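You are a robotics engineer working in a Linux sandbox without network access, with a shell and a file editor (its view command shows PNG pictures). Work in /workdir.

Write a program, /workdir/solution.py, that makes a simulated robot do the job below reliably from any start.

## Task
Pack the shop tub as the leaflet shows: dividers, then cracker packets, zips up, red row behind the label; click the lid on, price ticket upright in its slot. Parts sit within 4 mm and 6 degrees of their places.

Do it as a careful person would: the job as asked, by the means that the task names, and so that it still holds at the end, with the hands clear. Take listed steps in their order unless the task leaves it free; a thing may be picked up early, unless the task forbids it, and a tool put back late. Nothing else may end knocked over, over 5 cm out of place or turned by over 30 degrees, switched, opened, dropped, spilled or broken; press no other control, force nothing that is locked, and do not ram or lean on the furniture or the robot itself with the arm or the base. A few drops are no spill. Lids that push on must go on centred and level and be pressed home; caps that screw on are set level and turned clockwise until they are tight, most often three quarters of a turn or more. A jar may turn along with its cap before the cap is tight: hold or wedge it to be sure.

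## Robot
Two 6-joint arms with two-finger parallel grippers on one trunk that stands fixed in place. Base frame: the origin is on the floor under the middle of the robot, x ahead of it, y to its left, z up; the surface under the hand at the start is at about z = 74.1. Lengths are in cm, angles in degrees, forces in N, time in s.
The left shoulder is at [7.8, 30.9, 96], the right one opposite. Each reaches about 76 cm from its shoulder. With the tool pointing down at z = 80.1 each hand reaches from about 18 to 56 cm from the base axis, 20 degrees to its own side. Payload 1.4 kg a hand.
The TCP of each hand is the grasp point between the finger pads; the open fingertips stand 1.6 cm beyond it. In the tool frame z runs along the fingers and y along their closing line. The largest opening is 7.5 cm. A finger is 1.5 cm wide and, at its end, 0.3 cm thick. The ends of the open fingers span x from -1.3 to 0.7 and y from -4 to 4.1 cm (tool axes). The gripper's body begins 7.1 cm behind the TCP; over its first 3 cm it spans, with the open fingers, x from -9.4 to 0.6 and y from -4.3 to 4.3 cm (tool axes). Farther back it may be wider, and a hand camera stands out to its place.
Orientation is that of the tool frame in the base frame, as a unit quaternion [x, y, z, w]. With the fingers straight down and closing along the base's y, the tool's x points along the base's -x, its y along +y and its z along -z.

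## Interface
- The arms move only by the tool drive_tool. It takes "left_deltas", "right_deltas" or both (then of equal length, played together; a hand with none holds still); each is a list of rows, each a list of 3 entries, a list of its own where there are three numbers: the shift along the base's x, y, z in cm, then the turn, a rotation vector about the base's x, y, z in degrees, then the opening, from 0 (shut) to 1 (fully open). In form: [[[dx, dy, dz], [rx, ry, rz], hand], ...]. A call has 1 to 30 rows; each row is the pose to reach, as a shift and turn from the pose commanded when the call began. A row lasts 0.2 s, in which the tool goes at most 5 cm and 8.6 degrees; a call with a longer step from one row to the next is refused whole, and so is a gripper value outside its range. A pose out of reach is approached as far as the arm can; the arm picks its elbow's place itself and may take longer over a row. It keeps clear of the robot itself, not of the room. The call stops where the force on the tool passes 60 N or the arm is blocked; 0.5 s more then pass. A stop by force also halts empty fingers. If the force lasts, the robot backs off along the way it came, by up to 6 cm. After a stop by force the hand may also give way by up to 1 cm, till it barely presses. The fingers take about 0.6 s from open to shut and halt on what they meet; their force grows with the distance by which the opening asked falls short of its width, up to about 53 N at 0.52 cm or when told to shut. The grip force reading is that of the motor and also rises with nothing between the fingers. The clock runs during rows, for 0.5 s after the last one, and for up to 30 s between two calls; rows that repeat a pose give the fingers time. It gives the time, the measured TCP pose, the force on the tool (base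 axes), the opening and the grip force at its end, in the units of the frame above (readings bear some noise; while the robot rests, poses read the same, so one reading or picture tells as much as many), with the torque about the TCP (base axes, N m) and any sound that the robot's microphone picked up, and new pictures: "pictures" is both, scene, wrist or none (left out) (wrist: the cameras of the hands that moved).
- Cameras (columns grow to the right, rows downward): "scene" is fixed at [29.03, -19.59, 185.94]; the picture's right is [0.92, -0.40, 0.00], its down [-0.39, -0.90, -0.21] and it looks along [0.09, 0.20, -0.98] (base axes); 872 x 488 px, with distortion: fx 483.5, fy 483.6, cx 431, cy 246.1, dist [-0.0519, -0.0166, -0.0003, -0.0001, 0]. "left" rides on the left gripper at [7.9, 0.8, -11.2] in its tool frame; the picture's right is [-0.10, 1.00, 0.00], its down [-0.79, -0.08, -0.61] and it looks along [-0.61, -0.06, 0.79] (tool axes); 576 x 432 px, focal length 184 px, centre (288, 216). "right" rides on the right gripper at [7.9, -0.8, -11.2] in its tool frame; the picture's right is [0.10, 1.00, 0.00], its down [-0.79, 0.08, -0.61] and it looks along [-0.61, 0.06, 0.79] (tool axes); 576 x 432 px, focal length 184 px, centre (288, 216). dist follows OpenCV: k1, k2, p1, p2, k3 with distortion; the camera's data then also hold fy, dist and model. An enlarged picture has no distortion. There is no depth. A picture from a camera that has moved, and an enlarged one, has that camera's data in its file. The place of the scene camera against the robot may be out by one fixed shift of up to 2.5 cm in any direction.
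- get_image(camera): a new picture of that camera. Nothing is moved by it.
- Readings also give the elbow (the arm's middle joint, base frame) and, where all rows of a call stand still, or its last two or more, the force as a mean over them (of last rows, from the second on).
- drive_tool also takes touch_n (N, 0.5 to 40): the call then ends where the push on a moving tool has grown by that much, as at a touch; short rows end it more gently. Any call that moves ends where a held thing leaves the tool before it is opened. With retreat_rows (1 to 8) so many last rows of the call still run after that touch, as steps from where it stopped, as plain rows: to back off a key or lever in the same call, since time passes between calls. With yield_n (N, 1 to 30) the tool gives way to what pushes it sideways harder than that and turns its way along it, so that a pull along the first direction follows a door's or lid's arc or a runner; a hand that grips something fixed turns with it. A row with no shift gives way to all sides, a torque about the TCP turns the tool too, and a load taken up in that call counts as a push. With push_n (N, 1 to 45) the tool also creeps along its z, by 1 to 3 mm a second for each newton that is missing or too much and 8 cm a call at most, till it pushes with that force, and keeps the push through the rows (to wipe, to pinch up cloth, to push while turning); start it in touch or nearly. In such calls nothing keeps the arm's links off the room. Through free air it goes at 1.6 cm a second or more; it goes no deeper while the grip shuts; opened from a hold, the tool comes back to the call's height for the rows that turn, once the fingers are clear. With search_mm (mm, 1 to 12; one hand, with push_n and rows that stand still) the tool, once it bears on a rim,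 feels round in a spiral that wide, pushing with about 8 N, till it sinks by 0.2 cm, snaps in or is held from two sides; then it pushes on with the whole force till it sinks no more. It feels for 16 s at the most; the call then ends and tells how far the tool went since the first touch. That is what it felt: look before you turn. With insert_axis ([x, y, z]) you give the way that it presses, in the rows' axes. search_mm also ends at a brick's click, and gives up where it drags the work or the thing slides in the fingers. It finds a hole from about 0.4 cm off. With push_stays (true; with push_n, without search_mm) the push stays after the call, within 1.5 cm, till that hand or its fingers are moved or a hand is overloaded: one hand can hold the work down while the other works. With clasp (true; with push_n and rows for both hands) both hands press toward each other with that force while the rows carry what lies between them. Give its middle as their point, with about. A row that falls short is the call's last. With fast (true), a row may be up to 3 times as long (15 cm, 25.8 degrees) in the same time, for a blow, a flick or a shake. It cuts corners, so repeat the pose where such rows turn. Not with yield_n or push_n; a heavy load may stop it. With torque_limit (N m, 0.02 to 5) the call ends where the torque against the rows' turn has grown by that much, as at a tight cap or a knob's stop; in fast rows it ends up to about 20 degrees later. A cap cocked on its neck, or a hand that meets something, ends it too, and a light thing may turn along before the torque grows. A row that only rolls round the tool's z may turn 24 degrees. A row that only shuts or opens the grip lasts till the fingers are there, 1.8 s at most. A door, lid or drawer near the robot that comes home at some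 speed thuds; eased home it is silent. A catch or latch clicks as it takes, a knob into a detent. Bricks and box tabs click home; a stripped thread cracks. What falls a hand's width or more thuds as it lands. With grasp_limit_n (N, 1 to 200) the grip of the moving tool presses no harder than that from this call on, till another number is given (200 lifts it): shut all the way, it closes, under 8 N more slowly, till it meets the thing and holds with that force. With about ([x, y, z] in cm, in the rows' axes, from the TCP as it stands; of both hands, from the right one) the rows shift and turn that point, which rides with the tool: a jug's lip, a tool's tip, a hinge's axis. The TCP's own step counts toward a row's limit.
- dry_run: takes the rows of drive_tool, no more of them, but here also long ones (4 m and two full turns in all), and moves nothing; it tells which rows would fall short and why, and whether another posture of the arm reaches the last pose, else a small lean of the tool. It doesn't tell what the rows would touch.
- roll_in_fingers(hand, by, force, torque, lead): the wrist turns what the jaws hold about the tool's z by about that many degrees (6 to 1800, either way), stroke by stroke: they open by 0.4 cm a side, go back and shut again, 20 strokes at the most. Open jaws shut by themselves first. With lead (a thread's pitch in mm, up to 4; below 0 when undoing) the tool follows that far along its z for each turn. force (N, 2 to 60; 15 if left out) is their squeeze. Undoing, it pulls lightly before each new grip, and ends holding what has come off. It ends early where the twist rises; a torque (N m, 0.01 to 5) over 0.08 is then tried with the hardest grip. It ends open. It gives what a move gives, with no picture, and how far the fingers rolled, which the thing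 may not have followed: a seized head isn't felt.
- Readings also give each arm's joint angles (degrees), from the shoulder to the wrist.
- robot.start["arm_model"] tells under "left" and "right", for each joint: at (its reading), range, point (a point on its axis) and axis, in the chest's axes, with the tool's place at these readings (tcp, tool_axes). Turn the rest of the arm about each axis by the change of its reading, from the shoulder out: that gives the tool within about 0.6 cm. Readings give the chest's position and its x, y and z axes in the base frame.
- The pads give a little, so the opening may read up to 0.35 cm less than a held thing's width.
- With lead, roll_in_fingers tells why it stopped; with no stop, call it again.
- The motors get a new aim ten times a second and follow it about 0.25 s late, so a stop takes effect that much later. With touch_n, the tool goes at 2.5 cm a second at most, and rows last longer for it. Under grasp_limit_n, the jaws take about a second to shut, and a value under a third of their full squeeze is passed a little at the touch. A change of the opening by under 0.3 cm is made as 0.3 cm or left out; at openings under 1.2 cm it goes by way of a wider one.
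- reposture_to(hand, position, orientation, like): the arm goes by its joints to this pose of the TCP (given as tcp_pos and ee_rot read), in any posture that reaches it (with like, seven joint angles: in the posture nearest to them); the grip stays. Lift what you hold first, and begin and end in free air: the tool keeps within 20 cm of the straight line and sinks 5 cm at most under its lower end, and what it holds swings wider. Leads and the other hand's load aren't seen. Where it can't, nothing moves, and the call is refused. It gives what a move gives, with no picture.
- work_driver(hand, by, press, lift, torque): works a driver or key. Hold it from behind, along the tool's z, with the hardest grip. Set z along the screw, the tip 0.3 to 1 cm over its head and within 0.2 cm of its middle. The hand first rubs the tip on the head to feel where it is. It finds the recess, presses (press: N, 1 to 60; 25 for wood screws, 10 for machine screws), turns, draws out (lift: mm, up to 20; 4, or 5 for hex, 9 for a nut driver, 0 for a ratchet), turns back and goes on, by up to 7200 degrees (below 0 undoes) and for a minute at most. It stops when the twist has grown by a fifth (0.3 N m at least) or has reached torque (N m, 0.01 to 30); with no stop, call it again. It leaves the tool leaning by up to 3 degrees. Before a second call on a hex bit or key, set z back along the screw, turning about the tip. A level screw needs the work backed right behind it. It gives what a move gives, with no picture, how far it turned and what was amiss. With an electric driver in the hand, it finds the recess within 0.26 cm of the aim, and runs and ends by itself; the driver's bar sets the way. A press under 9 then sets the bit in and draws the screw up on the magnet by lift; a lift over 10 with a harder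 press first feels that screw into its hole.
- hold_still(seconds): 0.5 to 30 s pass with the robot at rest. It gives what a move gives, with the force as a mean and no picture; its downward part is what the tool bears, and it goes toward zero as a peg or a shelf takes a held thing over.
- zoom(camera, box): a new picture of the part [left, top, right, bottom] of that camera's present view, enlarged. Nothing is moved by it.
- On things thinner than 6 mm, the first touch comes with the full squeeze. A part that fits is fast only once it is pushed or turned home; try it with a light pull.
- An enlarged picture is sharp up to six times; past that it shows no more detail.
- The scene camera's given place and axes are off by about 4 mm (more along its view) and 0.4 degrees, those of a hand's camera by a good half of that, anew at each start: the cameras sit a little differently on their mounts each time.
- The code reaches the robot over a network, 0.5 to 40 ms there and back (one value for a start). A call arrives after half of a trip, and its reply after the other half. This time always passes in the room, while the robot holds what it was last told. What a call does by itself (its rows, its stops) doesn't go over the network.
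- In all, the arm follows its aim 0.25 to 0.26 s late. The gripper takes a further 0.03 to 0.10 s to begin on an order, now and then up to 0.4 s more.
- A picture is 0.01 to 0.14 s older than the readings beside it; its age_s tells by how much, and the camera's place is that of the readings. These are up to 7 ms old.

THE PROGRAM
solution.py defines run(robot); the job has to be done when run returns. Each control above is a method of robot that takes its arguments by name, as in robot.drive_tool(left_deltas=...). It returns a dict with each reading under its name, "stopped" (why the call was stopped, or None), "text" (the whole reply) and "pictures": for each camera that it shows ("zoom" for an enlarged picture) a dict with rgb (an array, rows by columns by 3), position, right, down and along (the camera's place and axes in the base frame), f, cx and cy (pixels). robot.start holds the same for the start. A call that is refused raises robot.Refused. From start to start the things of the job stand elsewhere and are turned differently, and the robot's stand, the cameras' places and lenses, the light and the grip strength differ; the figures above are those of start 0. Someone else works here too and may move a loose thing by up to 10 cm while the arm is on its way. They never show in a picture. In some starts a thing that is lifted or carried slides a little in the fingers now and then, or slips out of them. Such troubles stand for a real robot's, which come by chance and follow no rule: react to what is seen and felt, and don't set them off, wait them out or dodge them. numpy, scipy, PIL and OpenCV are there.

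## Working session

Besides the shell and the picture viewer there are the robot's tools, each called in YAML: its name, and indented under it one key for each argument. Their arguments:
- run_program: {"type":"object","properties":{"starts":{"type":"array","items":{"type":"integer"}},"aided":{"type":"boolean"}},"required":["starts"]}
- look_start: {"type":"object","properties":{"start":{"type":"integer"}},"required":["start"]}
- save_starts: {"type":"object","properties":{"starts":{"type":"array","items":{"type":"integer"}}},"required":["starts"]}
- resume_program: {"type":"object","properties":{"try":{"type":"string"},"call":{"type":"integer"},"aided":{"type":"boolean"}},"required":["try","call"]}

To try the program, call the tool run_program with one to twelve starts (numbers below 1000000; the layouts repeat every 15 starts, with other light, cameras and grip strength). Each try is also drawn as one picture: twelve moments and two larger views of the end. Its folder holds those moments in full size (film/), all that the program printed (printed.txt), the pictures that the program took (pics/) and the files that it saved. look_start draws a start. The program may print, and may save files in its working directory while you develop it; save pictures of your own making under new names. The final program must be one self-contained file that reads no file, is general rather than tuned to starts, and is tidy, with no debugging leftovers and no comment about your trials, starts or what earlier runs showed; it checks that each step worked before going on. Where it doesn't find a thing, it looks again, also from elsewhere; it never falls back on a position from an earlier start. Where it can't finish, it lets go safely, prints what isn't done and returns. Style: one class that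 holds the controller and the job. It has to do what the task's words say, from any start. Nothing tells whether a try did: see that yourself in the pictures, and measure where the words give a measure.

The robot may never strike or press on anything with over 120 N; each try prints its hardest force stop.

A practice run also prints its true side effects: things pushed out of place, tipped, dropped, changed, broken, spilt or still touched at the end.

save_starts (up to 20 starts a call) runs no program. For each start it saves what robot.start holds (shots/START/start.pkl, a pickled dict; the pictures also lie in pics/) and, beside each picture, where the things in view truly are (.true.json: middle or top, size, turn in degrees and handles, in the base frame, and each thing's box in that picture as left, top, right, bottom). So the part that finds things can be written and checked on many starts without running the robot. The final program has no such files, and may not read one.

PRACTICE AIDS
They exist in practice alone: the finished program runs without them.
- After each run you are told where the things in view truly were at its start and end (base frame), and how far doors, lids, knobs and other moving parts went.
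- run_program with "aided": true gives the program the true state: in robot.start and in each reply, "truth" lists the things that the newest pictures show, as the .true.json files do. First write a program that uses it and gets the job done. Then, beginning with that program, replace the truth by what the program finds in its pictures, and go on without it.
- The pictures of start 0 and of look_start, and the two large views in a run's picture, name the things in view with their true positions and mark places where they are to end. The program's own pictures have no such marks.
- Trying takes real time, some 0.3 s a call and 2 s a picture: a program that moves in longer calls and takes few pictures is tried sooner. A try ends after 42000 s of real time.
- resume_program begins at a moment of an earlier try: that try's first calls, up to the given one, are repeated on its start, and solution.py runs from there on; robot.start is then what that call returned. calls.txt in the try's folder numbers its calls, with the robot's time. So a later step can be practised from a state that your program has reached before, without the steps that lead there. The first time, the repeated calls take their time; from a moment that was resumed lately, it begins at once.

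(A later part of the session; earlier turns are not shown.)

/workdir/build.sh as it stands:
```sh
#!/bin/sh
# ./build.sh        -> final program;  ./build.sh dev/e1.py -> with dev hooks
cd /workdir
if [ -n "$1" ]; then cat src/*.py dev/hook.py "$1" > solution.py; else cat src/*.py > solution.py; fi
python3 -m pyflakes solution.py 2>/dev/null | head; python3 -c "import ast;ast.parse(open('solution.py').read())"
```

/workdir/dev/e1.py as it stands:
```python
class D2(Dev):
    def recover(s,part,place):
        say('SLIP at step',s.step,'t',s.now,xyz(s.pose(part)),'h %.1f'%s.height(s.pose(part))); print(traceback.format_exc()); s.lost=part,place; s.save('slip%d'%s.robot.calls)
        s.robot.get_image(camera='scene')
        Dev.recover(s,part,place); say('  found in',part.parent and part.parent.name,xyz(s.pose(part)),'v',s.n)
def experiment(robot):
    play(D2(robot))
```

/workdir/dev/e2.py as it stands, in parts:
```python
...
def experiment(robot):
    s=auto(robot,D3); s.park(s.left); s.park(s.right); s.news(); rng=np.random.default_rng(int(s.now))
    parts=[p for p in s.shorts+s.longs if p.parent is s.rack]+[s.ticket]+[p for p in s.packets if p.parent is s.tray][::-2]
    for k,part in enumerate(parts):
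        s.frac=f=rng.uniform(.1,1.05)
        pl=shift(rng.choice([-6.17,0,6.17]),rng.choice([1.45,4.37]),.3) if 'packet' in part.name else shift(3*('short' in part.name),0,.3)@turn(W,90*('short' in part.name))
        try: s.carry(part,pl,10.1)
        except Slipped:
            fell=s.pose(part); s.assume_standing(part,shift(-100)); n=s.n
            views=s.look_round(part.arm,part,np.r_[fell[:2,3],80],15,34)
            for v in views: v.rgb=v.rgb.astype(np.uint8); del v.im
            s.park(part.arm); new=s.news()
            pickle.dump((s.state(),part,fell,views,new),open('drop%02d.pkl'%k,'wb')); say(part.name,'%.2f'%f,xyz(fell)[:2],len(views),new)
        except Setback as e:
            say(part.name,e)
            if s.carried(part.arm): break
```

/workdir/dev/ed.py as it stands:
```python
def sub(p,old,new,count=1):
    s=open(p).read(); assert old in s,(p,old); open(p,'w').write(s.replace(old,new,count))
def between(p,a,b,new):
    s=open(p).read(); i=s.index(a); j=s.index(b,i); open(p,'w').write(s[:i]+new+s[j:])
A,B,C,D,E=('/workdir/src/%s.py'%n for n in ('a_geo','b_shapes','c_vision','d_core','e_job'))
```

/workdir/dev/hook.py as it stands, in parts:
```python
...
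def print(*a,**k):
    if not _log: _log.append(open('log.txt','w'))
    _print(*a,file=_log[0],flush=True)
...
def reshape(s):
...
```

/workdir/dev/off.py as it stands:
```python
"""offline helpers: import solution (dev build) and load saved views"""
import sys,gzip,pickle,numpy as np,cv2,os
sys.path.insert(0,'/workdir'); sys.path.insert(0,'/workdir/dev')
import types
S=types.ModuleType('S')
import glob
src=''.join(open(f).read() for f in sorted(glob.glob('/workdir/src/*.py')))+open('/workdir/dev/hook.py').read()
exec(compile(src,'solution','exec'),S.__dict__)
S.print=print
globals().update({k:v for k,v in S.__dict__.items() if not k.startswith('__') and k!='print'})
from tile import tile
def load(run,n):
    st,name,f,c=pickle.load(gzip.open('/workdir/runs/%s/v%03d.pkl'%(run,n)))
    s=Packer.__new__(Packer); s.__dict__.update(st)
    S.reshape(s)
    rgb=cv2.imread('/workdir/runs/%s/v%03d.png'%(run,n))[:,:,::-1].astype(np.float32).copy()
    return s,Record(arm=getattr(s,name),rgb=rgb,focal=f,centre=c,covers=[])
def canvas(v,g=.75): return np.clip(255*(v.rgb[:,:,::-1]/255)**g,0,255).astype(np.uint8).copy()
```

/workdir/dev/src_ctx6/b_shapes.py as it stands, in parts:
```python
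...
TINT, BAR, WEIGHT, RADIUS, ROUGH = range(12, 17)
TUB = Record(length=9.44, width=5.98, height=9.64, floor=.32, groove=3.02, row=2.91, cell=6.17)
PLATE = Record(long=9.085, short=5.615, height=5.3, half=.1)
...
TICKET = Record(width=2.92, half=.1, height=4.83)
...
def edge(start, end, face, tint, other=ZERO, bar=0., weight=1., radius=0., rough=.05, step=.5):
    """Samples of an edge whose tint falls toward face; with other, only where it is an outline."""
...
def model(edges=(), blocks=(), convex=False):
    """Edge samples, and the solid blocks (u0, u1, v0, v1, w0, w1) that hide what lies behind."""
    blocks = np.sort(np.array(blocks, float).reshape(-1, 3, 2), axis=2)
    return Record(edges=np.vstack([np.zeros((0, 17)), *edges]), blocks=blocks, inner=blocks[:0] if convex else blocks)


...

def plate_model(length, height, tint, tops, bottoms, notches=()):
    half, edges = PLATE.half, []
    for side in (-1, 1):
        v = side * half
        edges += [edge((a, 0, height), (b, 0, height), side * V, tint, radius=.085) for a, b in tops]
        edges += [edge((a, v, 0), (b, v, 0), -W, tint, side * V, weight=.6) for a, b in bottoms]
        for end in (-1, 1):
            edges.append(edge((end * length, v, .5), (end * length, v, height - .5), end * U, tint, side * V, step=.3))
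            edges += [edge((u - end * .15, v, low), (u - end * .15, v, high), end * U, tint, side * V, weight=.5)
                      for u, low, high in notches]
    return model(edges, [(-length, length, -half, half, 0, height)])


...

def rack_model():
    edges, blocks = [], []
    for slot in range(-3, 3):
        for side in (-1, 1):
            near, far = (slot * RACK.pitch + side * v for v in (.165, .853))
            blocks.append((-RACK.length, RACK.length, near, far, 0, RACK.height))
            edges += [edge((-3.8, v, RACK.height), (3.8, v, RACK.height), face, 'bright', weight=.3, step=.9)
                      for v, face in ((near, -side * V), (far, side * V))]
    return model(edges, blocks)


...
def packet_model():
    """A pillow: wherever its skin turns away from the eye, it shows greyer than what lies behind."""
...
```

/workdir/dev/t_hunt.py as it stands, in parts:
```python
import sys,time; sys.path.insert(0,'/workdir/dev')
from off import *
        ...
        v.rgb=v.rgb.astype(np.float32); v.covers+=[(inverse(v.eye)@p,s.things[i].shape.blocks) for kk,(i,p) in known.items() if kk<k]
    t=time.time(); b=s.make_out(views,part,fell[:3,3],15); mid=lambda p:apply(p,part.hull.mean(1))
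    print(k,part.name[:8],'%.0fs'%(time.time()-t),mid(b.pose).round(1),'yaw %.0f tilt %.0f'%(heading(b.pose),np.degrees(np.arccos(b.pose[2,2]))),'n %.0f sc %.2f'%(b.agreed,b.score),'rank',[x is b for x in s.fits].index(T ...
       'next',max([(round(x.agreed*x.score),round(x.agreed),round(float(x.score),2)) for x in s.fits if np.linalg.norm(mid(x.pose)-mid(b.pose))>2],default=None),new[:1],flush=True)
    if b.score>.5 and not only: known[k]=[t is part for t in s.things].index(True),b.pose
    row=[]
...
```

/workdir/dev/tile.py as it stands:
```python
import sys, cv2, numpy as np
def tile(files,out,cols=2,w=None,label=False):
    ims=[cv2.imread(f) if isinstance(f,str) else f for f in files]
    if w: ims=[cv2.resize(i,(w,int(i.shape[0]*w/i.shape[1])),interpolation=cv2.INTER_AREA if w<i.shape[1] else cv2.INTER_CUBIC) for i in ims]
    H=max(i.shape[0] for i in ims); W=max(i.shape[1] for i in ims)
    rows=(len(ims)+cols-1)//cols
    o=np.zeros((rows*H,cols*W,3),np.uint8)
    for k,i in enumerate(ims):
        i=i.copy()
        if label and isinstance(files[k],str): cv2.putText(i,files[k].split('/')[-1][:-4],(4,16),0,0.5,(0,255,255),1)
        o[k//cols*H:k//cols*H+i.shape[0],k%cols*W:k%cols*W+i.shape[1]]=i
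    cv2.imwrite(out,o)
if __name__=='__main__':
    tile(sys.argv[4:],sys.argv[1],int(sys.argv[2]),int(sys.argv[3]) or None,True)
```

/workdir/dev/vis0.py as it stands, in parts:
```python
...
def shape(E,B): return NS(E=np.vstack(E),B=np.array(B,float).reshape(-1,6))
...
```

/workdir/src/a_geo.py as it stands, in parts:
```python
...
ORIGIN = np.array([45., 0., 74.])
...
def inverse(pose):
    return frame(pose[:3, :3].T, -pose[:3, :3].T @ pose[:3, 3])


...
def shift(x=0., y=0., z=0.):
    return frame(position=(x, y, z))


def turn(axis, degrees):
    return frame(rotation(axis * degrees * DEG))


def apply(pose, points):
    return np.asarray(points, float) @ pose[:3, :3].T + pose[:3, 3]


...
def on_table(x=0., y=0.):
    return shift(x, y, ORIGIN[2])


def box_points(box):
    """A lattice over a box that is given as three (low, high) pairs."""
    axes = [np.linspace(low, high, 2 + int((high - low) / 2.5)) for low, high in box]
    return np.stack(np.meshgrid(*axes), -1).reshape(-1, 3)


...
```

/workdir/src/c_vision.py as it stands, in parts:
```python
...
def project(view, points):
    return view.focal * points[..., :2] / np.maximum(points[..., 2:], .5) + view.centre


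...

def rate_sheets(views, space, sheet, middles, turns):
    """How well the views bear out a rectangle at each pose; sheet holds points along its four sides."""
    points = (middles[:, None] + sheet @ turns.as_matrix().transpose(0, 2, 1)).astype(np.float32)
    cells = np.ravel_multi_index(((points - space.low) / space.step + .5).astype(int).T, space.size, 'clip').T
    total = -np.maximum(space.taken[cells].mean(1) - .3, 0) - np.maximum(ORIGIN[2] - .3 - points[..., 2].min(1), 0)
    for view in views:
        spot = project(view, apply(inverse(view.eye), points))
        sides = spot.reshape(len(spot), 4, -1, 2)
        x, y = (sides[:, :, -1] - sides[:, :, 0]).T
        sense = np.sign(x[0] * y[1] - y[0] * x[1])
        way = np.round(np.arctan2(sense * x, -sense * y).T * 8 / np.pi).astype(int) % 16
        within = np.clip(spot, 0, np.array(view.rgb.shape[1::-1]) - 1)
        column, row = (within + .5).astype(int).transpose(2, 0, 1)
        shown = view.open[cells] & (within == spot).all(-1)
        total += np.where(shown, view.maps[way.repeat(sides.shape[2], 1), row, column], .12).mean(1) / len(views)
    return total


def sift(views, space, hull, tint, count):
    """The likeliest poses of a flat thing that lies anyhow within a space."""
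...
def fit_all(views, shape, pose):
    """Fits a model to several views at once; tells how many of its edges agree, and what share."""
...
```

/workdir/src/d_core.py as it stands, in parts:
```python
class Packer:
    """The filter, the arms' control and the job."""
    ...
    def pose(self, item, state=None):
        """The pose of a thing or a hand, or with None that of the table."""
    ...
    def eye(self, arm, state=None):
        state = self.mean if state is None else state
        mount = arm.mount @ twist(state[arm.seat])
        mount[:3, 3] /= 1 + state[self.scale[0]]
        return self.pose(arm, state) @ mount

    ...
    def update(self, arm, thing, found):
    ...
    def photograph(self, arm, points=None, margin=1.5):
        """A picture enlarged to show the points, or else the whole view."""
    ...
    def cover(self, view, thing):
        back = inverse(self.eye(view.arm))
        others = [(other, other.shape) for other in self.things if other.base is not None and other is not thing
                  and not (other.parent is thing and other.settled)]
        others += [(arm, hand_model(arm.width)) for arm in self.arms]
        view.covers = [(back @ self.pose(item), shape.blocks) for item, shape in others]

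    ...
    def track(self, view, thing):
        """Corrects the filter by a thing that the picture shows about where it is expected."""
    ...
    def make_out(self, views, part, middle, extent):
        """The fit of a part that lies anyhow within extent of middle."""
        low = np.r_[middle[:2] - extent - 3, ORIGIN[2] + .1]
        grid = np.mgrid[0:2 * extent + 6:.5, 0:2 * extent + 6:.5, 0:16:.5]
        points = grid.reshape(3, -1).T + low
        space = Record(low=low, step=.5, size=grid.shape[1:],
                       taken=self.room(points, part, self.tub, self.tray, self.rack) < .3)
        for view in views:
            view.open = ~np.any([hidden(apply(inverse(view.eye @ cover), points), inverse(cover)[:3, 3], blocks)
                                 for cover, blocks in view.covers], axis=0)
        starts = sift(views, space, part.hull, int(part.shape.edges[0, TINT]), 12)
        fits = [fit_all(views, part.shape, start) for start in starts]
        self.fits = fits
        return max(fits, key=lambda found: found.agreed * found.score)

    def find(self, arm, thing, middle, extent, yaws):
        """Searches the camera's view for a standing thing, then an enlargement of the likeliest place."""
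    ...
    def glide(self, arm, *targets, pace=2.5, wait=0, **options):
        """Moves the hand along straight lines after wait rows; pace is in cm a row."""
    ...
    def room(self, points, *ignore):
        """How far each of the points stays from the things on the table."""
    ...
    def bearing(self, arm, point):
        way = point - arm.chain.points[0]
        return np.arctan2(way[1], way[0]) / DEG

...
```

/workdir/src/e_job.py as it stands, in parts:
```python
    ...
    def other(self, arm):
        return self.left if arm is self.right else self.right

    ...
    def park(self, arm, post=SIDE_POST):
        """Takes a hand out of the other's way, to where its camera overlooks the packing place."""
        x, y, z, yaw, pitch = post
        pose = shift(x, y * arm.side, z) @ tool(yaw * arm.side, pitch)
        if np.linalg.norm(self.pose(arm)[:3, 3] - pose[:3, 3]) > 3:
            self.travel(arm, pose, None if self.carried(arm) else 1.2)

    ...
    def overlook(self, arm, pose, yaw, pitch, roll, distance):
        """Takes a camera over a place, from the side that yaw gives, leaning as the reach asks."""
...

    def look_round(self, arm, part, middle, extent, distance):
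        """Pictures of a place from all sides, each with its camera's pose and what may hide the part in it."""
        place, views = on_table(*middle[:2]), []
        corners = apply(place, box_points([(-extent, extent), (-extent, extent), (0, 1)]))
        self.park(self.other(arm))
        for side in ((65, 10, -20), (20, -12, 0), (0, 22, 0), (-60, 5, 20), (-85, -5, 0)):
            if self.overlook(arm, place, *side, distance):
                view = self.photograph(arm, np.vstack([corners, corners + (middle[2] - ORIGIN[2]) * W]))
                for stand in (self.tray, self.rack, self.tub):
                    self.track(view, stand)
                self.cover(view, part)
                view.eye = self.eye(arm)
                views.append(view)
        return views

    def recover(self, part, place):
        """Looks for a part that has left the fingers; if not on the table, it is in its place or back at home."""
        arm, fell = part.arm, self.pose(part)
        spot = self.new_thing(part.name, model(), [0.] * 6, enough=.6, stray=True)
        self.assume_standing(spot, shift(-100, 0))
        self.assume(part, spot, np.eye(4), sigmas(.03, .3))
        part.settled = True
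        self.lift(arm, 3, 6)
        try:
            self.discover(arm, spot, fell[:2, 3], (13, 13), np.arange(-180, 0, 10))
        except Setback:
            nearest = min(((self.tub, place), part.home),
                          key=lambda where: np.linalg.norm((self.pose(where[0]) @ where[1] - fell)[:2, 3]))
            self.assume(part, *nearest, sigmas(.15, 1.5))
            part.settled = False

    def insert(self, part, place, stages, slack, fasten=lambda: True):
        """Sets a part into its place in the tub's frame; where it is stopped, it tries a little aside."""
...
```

View /tmp/a.png

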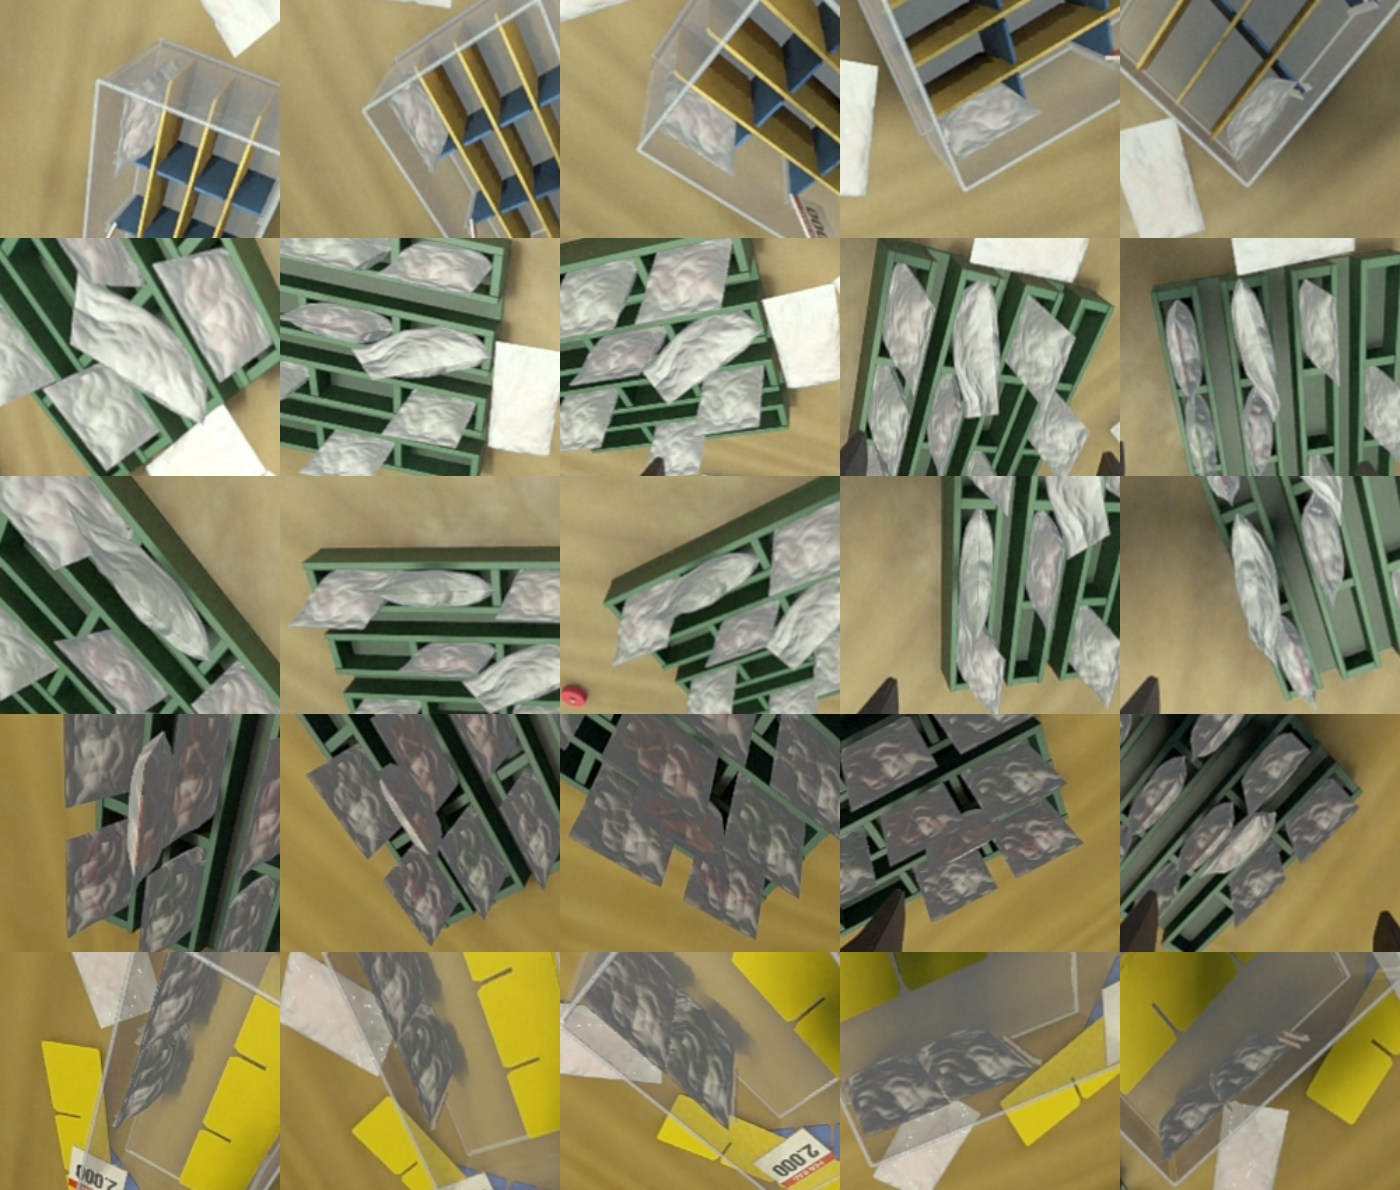

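```bash
cd /workdir && cat > /tmp/p.py <<'E'
import sys; sys.path.insert(0,'/workdir/dev')
from ed import *
between(B,"def plate_model(","def rack_model",'''def plate_model(length, height, tint, tops, bottoms, notches=(), upright=True):
    """Of an upright plate the top shows as a lit bar; else it is an outline like the other sides."""
    half, edges = PLATE.half, []
    for side in (-1, 1):
        v = side * half
        edges += [edge((a, 0, height), (b, 0, height), side * V, tint, radius=.085) if upright
                  else edge((a, v, height), (b, v, height), W, tint, side * V) for a, b in tops]
        edges += [edge((a, v, 0), (b, v, 0), -W, tint, side * V, weight=.6) for a, b in bottoms]
        for end in (-1, 1):
            edges.append(edge((end * length, v, .5), (end * length, v, height - .5), end * U, tint, side * V, step=.3))
            edges += [edge((u - end * .15, v, low), (u - end * .15, v, high), end * U, tint, side * V, weight=.5)
                      for u, low, high in notches]
    return model(edges, [(-length, length, -half, half, 0, height)])


def long_model(upright=True):
    return plate_model(PLATE.long, PLATE.height, 'yellow', [(-8.7, 8.7)], [(-8.6, -3.6), (-2.4, 2.4), (3.6, 8.6)],
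                       [(u, .5, 2.5) for u in (-TUB.groove, TUB.groove)], upright)


def short_model(upright=True):
    return plate_model(PLATE.short, PLATE.height, 'blue', [(-5.3, -3.4), (-2.4, -.5), (.5, 2.4), (3.4, 5.3)],
                       [(-5.2, 5.2)], [(u, 2.9, 4.8) for u in (-TUB.row, 0, TUB.row)], upright)


def ticket_model(upright=True):
    card = plate_model(TICKET.width, TICKET.height, 'pale', [(-2.7, 2.7)], [(-2.7, 2.7)], upright=upright)
    return card


''')
sub(D,"""        starts = sift(views, space, part.hull, int(part.shape.edges[0, TINT]), 12)
        fits = [fit_all(views, part.shape, start) for start in starts]
""","""        starts = sift(views, space, part.hull, int(part.shape.edges[0, TINT]), 12)
        fits = [fit_all(views, part.shape, start) for start in starts]
        for found in fits:
            if (self.room(apply(found.pose, box_points(part.hull)), part, self.tub, self.tray, self.rack) < .1).mean() > .4:
                found.score = 0
""")
T='/workdir/dev/t_hunt.py'
sub(T,"    t=time.time(); b=","    part.shape={'lon':long_model,'sho':short_model,'tic':ticket_model}.get(part.name[:3],lambda u:packet_model())(False)\n    t=time.time(); b=")
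sub(T,"if b.score>.5 and","if b.score>.75 and")
E
python3 /tmp/p.py; export OMP_NUM_THREADS=1; python3 dev/t_hunt.py 043_start22 > /tmp/o1 2>&1 & python3 dev/t_hunt.py 044_start32; wait; cat /tmp/o1; python3 - <<'E'
import sys; sys.path.insert(0,'/workdir/dev')
from off import *
a=pickle.load(open('/workdir/runs/044_start32/drop00.pkl','rb'))[3]; b=pickle.load(open('/workdir/runs/043_start22/drop05.pkl','rb'))[3]
tile([a[1].rgb[:,:,::-1],b[2].rgb[:,:,::-1]],'/tmp/a.png',2)
E
```

```text
0 ticket 23s [ 37.6 -10.3  83.9] yaw -16 tilt 138 n 139 sc 0.63 rank 13 flip 136 next (86, 137, 0.63) []
1 orange p 23s [ 39.1 -16.   75.1] yaw 53 tilt 92 n 435 sc 0.97 rank 6 flip 356 next (48, 144, 0.33) [('ora', 39.3, -15.9, 75.8, 53, 90)]
2 red pack 23s [ 39.3 -16.1  75.3] yaw -125 tilt 91 n 211 sc 0.71 rank 0 flip 184 next (38, 102, 0.37) [('red', 41.6, -7.3, 79.4, 90, 0)]
3 orange p 22s [ 46.4 -20.5  75. ] yaw -64 tilt 91 n 308 sc 0.98 rank 18 flip 314 next (242, 258, 0.94) [('ora', 46.5, -20.3, 75.8, -65, 90)]
4 white pa 21s [55.8 -7.3 75.1] yaw -94 tilt 90 n 418 sc 0.97 rank 1 flip 409 next (241, 243, 0.99) [('whi', 55.8, -7.3, 75.8, -95, 90)]
5 white pa 23s [ 45.5 -20.8  75.2] yaw 118 tilt 91 n 316 sc 0.98 rank 6 flip 286 next (155, 187, 0.83) [('whi', 45.6, -29.0, 79.9, -65, 56)]
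6 green pa 24s [ 45.3 -20.8  75.5] yaw -62 tilt 92 n 216 sc 0.87 rank 0 flip 266 next (75, 124, 0.61) [('gre', 43.6, -37.7, 80.2, -54, 44)]
0 short di 23s [43.  26.9 74.2] yaw -45 tilt 92 n 308 sc 0.98 rank 3 flip 260 next (30, 98, 0.31) [('sho', 43.5, 26.9, 73.6, -44, 90)]
1 short di 23s [40.4 16.4 74.3] yaw 147 tilt 88 n 292 sc 0.93 rank 4 flip 219 next (71, 137, 0.52) [('sho', 41.2, 16.9, 73.6, -33, 90)]
2 long div 24s [33.5  1.3 74.5] yaw 92 tilt 89 n 367 sc 0.94 rank 5 flip 366 next (55, 152, 0.36) [('lon', 34.5, 2.0, 74.0, -88, 90)]
3 long div 24s [34.   1.3 74.7] yaw 93 tilt 93 n 348 sc 0.82 rank 0 flip 332 next (58, 157, 0.37) []
4 long div 23s [45.6 12.9 74.3] yaw -69 tilt 88 n 340 sc 0.99 rank 6 flip 337 next (104, 210, 0.49) []
5 ticket 22s [36.  11.1 79. ] yaw -177 tilt 26 n 127 sc 0.58 rank 9 flip 126 next (59, 113, 0.53) []
6 orange p 23s [39.5 -7.7 78.5] yaw 2 tilt 175 n 182 sc 0.50 rank 1 flip 157 next (83, 154, 0.54) [('ora', 49.4, -22.5, 80.3, -105, 21)]
7 red pack 23s [47.2 -3.4 75.1] yaw -138 tilt 90 n 416 sc 0.98 rank 3 flip 401 next (62, 155, 0.4) [('red', 48.0, -2.5, 74.5, -137, 90)]
8 orange p 23s [46.8 -3.6 76.5] yaw -136 tilt 100 n 194 sc 0.50 rank 11 flip 200 next (33, 103, 0.32) []
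9 white pa 21s [37.2 -8.4 79.8] yaw 7 tilt 163 n 111 sc 0.36 rank 18 flip 74 next (18, 69, 0.26) [('whi', 41.6, -4.0, 78.1, -89, 0)]
10 white pa 23s [ 43.9 -17.3  79. ] yaw -106 tilt 1 n 233 sc 0.90 rank 0 flip 214 next (100, 175, 0.57) []
11 green pa 23s [30.3 -0.  82.3] yaw -97 tilt 68 n 94 sc 0.31 rank 0 flip 85 next (29, 93, 0.31) [('gre', 41.6, 1.4, 78.1, -90, 0)]
```

View /tmp/a.png

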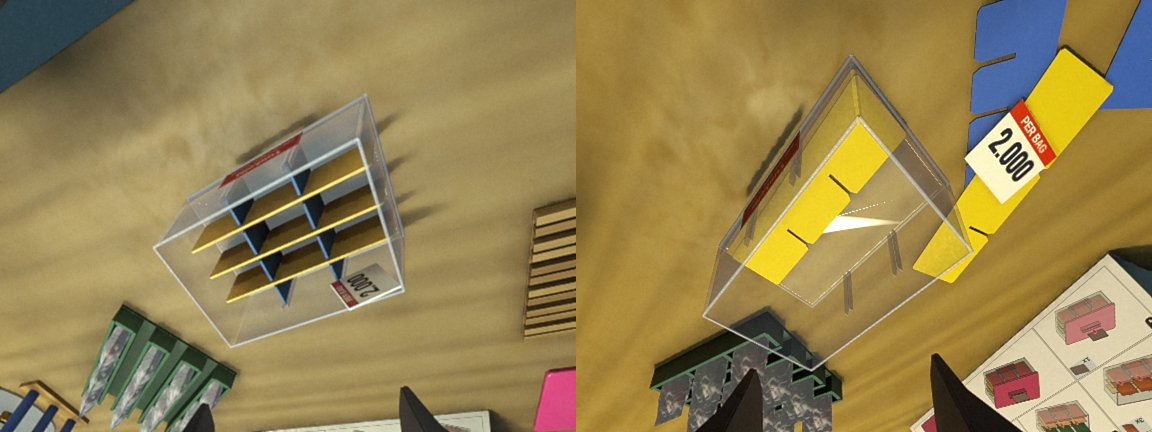

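```bash
cd /workdir && cat > /tmp/p.py <<'E'
import sys; sys.path.insert(0,'/workdir/dev')
from ed import *
between(E,"    def look_round(","    def recover(",'''    def look_round(self, arm, part, middle, extent, distance):
        """Pairs of pictures of a place from all sides, each with its camera's pose and what may hide the part."""
        place, views = on_table(*middle[:2]), []
        corners = apply(place, box_points([(-extent, extent), (-extent, extent), (0, middle[2] - ORIGIN[2])]))
        corners = corners[np.hypot(*(corners - middle).T[:2]) < 1.1 * extent]
        self.park(self.other(arm))
        for side in ((65, 10, -20), (20, -12, 0), (0, 22, 0), (-75, 0, 12)):
            if not self.overlook(arm, place, *side, distance):
                continue
            for aside in (0, 3.5):
                inward = -turn(W, self.bearing(arm, self.pose(arm)[:3, 3]))[:3, 0]
                self.glide(arm, shift(*aside * inward) @ self.pose(arm), pace=1.2)
                view = self.photograph(arm, corners)
                for stand in (self.tray, self.rack, self.tub):
                    self.track(view, stand)
                self.cover(view, part)
                view.eye = self.eye(arm)
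                views.append(view)
        return views

''')
X='/workdir/dev/e2.py'
between(X,"    parts=[","    for k,part","    parts=[p for p in s.packets if p.parent is s.tray][::-1]; parts=parts[::len(parts)//6]\n")
sub(X,"rng.uniform(.1,1.05)","(.3,.8,.2,.72,.1,.9)[k]")
sub(X,"rng.choice([1.45,4.37])","(4.37,1.45,4.37,-1.45,4.37,1.45)[k]")
E
python3 /tmp/p.py; ./build.sh dev/e2.py
```

```text
(no output)
```

resume_program:
  try: "041_start32"
  call: 196
  aided: true

```text
start 32: the program ran to its end; ended at 660 s after 208 calls; force stops 0; side effects: none; picture: runs/045_start32/film.png
truly, at the start (base frame, cm): shop tub middle [53.9, -7.1, 79.5], turned -110.0 degrees; red cracker packet middle [47.9, -34.3, 79.5], turned -65.0 degrees; red cracker packet middle [53.6, -24.0, 79.5], turned -65.0 degrees; red cracker packet middle [46.5, -42.4, 79.5], turned -65.0 degrees; orange cracker packet middle [40.7, -30.2, 79.5], turned -65.0 degrees; orange cracker packet middle [59.4, -36.3, 79.5], turned -65.0 degrees; orange cracker packet middle [52.2, -32.2, 79.5], turned -65.0 degrees; green cracker packet middle [49.3, -26.1, 79.5], turned -65.0 degrees; green cracker packet middle [43.6, -36.3, 79.5], turned -65.0 degrees; green cracker packet middle [55.1, -38.3, 79.5], turned -65.0 degrees; white cracker packet middle [56.5, -30.2, 79.5], turned -65.0 degrees; white cracker packet middle [45.0, -28.1, 79.5], turned -65.0 degrees; white cracker packet middle [50.8, -40.4, 79.5], turned -65.0 degrees; short divider middle [48.8, 22.9, 78.0], turned -97.0 degrees; short divider middle [51.2, 22.6, 78.0], turned -97.0 degrees; long divider middle [53.7, 22.3, 78.0], turned -97.0 degrees
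truly, at the end (base frame, cm): shop tub middle [37.3, -1.2, 79.5], turned -91.0 degrees; red cracker packet middle [47.9, -34.3, 79.5], turned -65.0 degrees; red cracker packet middle [40.7, 0.3, 82.1], turned 28.0 degrees; red cracker packet middle [46.5, -42.4, 79.5], turned -65.0 degrees; orange cracker packet middle [40.7, -30.2, 79.5], turned -65.0 degrees; orange cracker packet middle [61.7, -24.1, 75.8], turned 65.0 degrees; orange cracker packet middle [54.5, -30.7, 80.2], turned -155.0 degrees; green cracker packet middle [49.0, -26.2, 79.6], turned -65.0 degrees; green cracker packet middle [36.9, 3.1, 81.4], turned 172.0 degrees; green cracker packet middle [55.1, -38.3, 79.5], turned -65.0 degrees; white cracker packet middle [56.9, -30.0, 79.5], turned -65.0 degrees; white cracker packet middle [45.0, -28.1, 79.5], turned -65.0 degrees; white cracker packet middle [40.4, -6.0, 82.2], turned 7.0 degrees; short divider middle [37.2, -4.3, 77.8], turned -1.0 degrees; short divider middle [37.3, 1.8, 77.8], turned 0.0 degrees; long divider middle [40.1, -1.3, 77.8], turned -91.0 degrees
resume (np.float64(0.18999999999999917), '041_start32', 's06')
orange packet 0.30 [ 53.3  -20.72] 8 [('ora', 61.7, -24.1, 75.8, 65, 90)]
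red packet 0.80 [39.12 -1.91] 8 [('red', 40.9, -0.3, 82.0, 43, 60)]
orange packet 0.20 [ 50.07 -24.83] 8 [('ora', 54.5, -30.7, 80.2, -155, 90)]
white packet 0.72 [37.78 -4.07] 8 [('whi', 40.9, -5.7, 82.6, 28, 57)]
white packet 0.10 [ 43.79 -26.  ] 8 []
green packet 0.90 [38.38 -1.36] 8 [('gre', 36.9, 3.1, 81.4, 172, 90)]
real 265 s
```

resume_program:
  try: "041_start30"
  call: 353
  aided: true

```text
start 30: the program ran to its end; ended at 899 s after 210 calls; force stops 0; side effects: none; picture: runs/046_start30/film.png
truly, at the start (base frame, cm): shop tub middle [52.2, 3.5, 78.8], turned -78.0 degrees; red cracker packet middle [49.8, -26.6, 78.8], turned -62.0 degrees; red cracker packet middle [55.0, -16.4, 78.8], turned -62.0 degrees; red cracker packet middle [48.8, -34.6, 78.8], turned -62.0 degrees; orange cracker packet middle [42.7, -22.9, 78.8], turned -62.0 degrees; orange cracker packet middle [61.1, -28.1, 78.8], turned -62.0 degrees; orange cracker packet middle [53.9, -24.4, 78.8], turned -62.0 degrees; green cracker packet middle [50.9, -18.6, 78.8], turned -62.0 degrees; green cracker packet middle [45.7, -28.7, 78.8], turned -62.0 degrees; green cracker packet middle [57.0, -30.3, 78.8], turned -62.0 degrees; white cracker packet middle [58.0, -22.3, 78.8], turned -62.0 degrees; white cracker packet middle [46.8, -20.8, 78.8], turned -62.0 degrees; white cracker packet middle [52.9, -32.4, 78.8], turned -62.0 degrees; short divider middle [42.7, 33.9, 77.2], turned -127.0 degrees; short divider middle [44.6, 32.5, 77.2], turned -127.0 degrees; long divider middle [46.5, 31.0, 77.2], turned -127.0 degrees
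truly, at the end (base frame, cm): shop tub middle [37.0, -0.4, 78.8], turned -90.0 degrees; red cracker packet middle [32.6, -0.4, 78.6], turned 90.0 degrees; red cracker packet middle [32.7, 5.3, 78.6], turned 90.0 degrees; red cracker packet middle [32.7, -6.4, 78.6], turned 90.0 degrees; orange cracker packet middle [35.5, -6.4, 78.6], turned 90.0 degrees; orange cracker packet middle [35.2, 5.4, 78.6], turned 91.0 degrees; orange cracker packet middle [35.3, -0.4, 78.6], turned 91.0 degrees; green cracker packet middle [41.3, -14.3, 75.1], turned -125.0 degrees; green cracker packet middle [37.0, -4.4, 81.9], turned 50.0 degrees; green cracker packet middle [37.8, 3.4, 81.6], turned 88.0 degrees; white cracker packet middle [49.3, -7.4, 75.1], turned 59.0 degrees; white cracker packet middle [46.7, -20.9, 78.8], turned -62.0 degrees; white cracker packet middle [40.7, -5.0, 81.8], turned 67.0 degrees; short divider middle [36.9, -3.4, 77.0], turned 180.0 degrees; short divider middle [36.9, 2.6, 77.0], turned 180.0 degrees; long divider middle [39.7, -0.4, 77.0], turned 89.0 degrees
resume (np.float64(0.010000000000002274), '041_start30', 's12')
white packet 0.30 [ 52.06 -12.14] 8 [('whi', 49.3, -7.4, 75.1, 59, 90)]
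green packet 0.80 [38.11  5.  ] 8 [('gre', 37.8, 3.4, 81.6, 88, 68)]
green packet 0.20 [ 46.6  -14.58] 8 [('gre', 41.3, -14.3, 75.1, -125, 90)]
white packet 0.72 [37.85 -4.04] 8 [('whi', 40.7, -6.4, 83.6, 59, 12)]
white packet 0.10 [ 45.82 -19.05] 8 []
green packet 0.90 [37.87 -7.03] 8 [('whi', 40.7, -5.0, 81.8, 67, 30), ('gre', 37.0, -4.4, 81.9, 50, 67)]
real 295 s
```

```bash
cd /workdir && cat > /tmp/p.py <<'E'
import sys; sys.path.insert(0,'/workdir/dev')
from ed import *
sub(C,"def rate_sheets(",'''def wrinkles(first, second):
    """Points on grey, patterned surfaces, from two views taken a little apart, and the area of each."""
    def blur(plane, size=2.5):
        return cv2.GaussianBlur(plane, (0, 0), size)

    one, two = (blur(plane, .7) - blur(plane) for plane in (np.log(view.rgb.mean(2) + 10) for view in (first, second)))
    one, two = np.tanh(one / .06), np.tanh(two / .06)
    rows, columns = np.indices(one.shape)
    rays = np.dstack([(np.dstack([columns, rows]) - first.centre) / first.focal, np.ones(one.shape)])
    rays = (rays @ first.eye[:3, :3].T).astype(np.float32)
    rays /= np.minimum(rays[..., 2:], -.1)
    levels, likeness = ORIGIN[2] - first.eye[2, 3] + np.arange(-1, 16, .2), []
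    for level in levels:
        spots = project(second, apply(inverse(second.eye), first.eye[:3, 3] + rays * level)).astype(np.float32)
        other = cv2.remap(two, spots, None, cv2.INTER_LINEAR)
        likeness.append(blur(one * other) / np.sqrt((blur(one ** 2) + .005) * (blur(other ** 2) + .005)))
    colour = blur(first.rgb, 1.)
    plain = blur(np.float32(np.ptp(colour, axis=2) < .2 * colour.max(2)), 1.5) > .85
    sure = (np.max(likeness, axis=0) > .85) & plain
    offsets = rays[sure] * levels[np.argmax(likeness, axis=0)[sure], None]
    return first.eye[:3, 3] + offsets, np.square(offsets / first.focal).sum(1)


def rate_sheets(''')
E
python3 /tmp/p.py; cat > /tmp/t5.py <<'E'
import sys,time; sys.path.insert(0,'/workdir/dev')
from off import *
ims=[]
for a in sys.argv[1:]:
    run,k=a.split(':')[:2]; st,part,fell,views,new=pickle.load(open(glob.glob('/workdir/runs/%s*/drop%02d.pkl'%(run,int(k)))[0],'rb'))
    s=Packer.__new__(Packer); s.__dict__.update(st); reshape(s)
    for v in views: v.rgb=v.rgb.astype(np.float32)
    t=time.time(); P=np.vstack([wrinkles(*views[i:i+2])[0] for i in range(0,len(views),2)]); print(time.time()-t,len(P),views[0].focal)
    c3=np.array(new[0][1:4]); v=views[2]; c=project(v,apply(inverse(v.eye),c3)); ims.append(cv2.resize(cv2.getRectSubPix(canvas(v),(240,240),tuple(np.clip(c,0,430).astype(float))),(330,330)))
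    Q=P[s.room(P,part,s.tub,s.tray,s.rack)>.2]
    for X in (P,Q):
        im=np.zeros((330,330,3),np.uint8); X=X[np.argsort(X[:,2])]; ij=((X[:,:2]-c3[:2])*11+165).astype(int); ok=((ij>=0)&(ij<330)).all(1)
        im[ij[ok,0],ij[ok,1]]=cv2.applyColorMap(np.clip((X[ok,2]-73)*20,0,255).astype(np.uint8),cv2.COLORMAP_JET)[:,0]; ims.append(im)
    H=np.histogramdd(Q-c3*(1,1,0),[np.arange(-15,15.1,.5)]*2+[np.arange(74.3,90,.5)])[0]
    from scipy.ndimage import gaussian_filter
    H=gaussian_filter(H,1.).max(2); ims.append(cv2.resize(cv2.applyColorMap(np.clip(H*12,0,255).astype(np.uint8),cv2.COLORMAP_JET),(330,330)))
tile(ims,'/tmp/a.png',4)
E
python3 /tmp/t5.py 045:1 045:2 046:1
```

```text
4.42725682258606 43500 349.0
3.818798542022705 117455 349.0
3.819594621658325 76855 340.1
```

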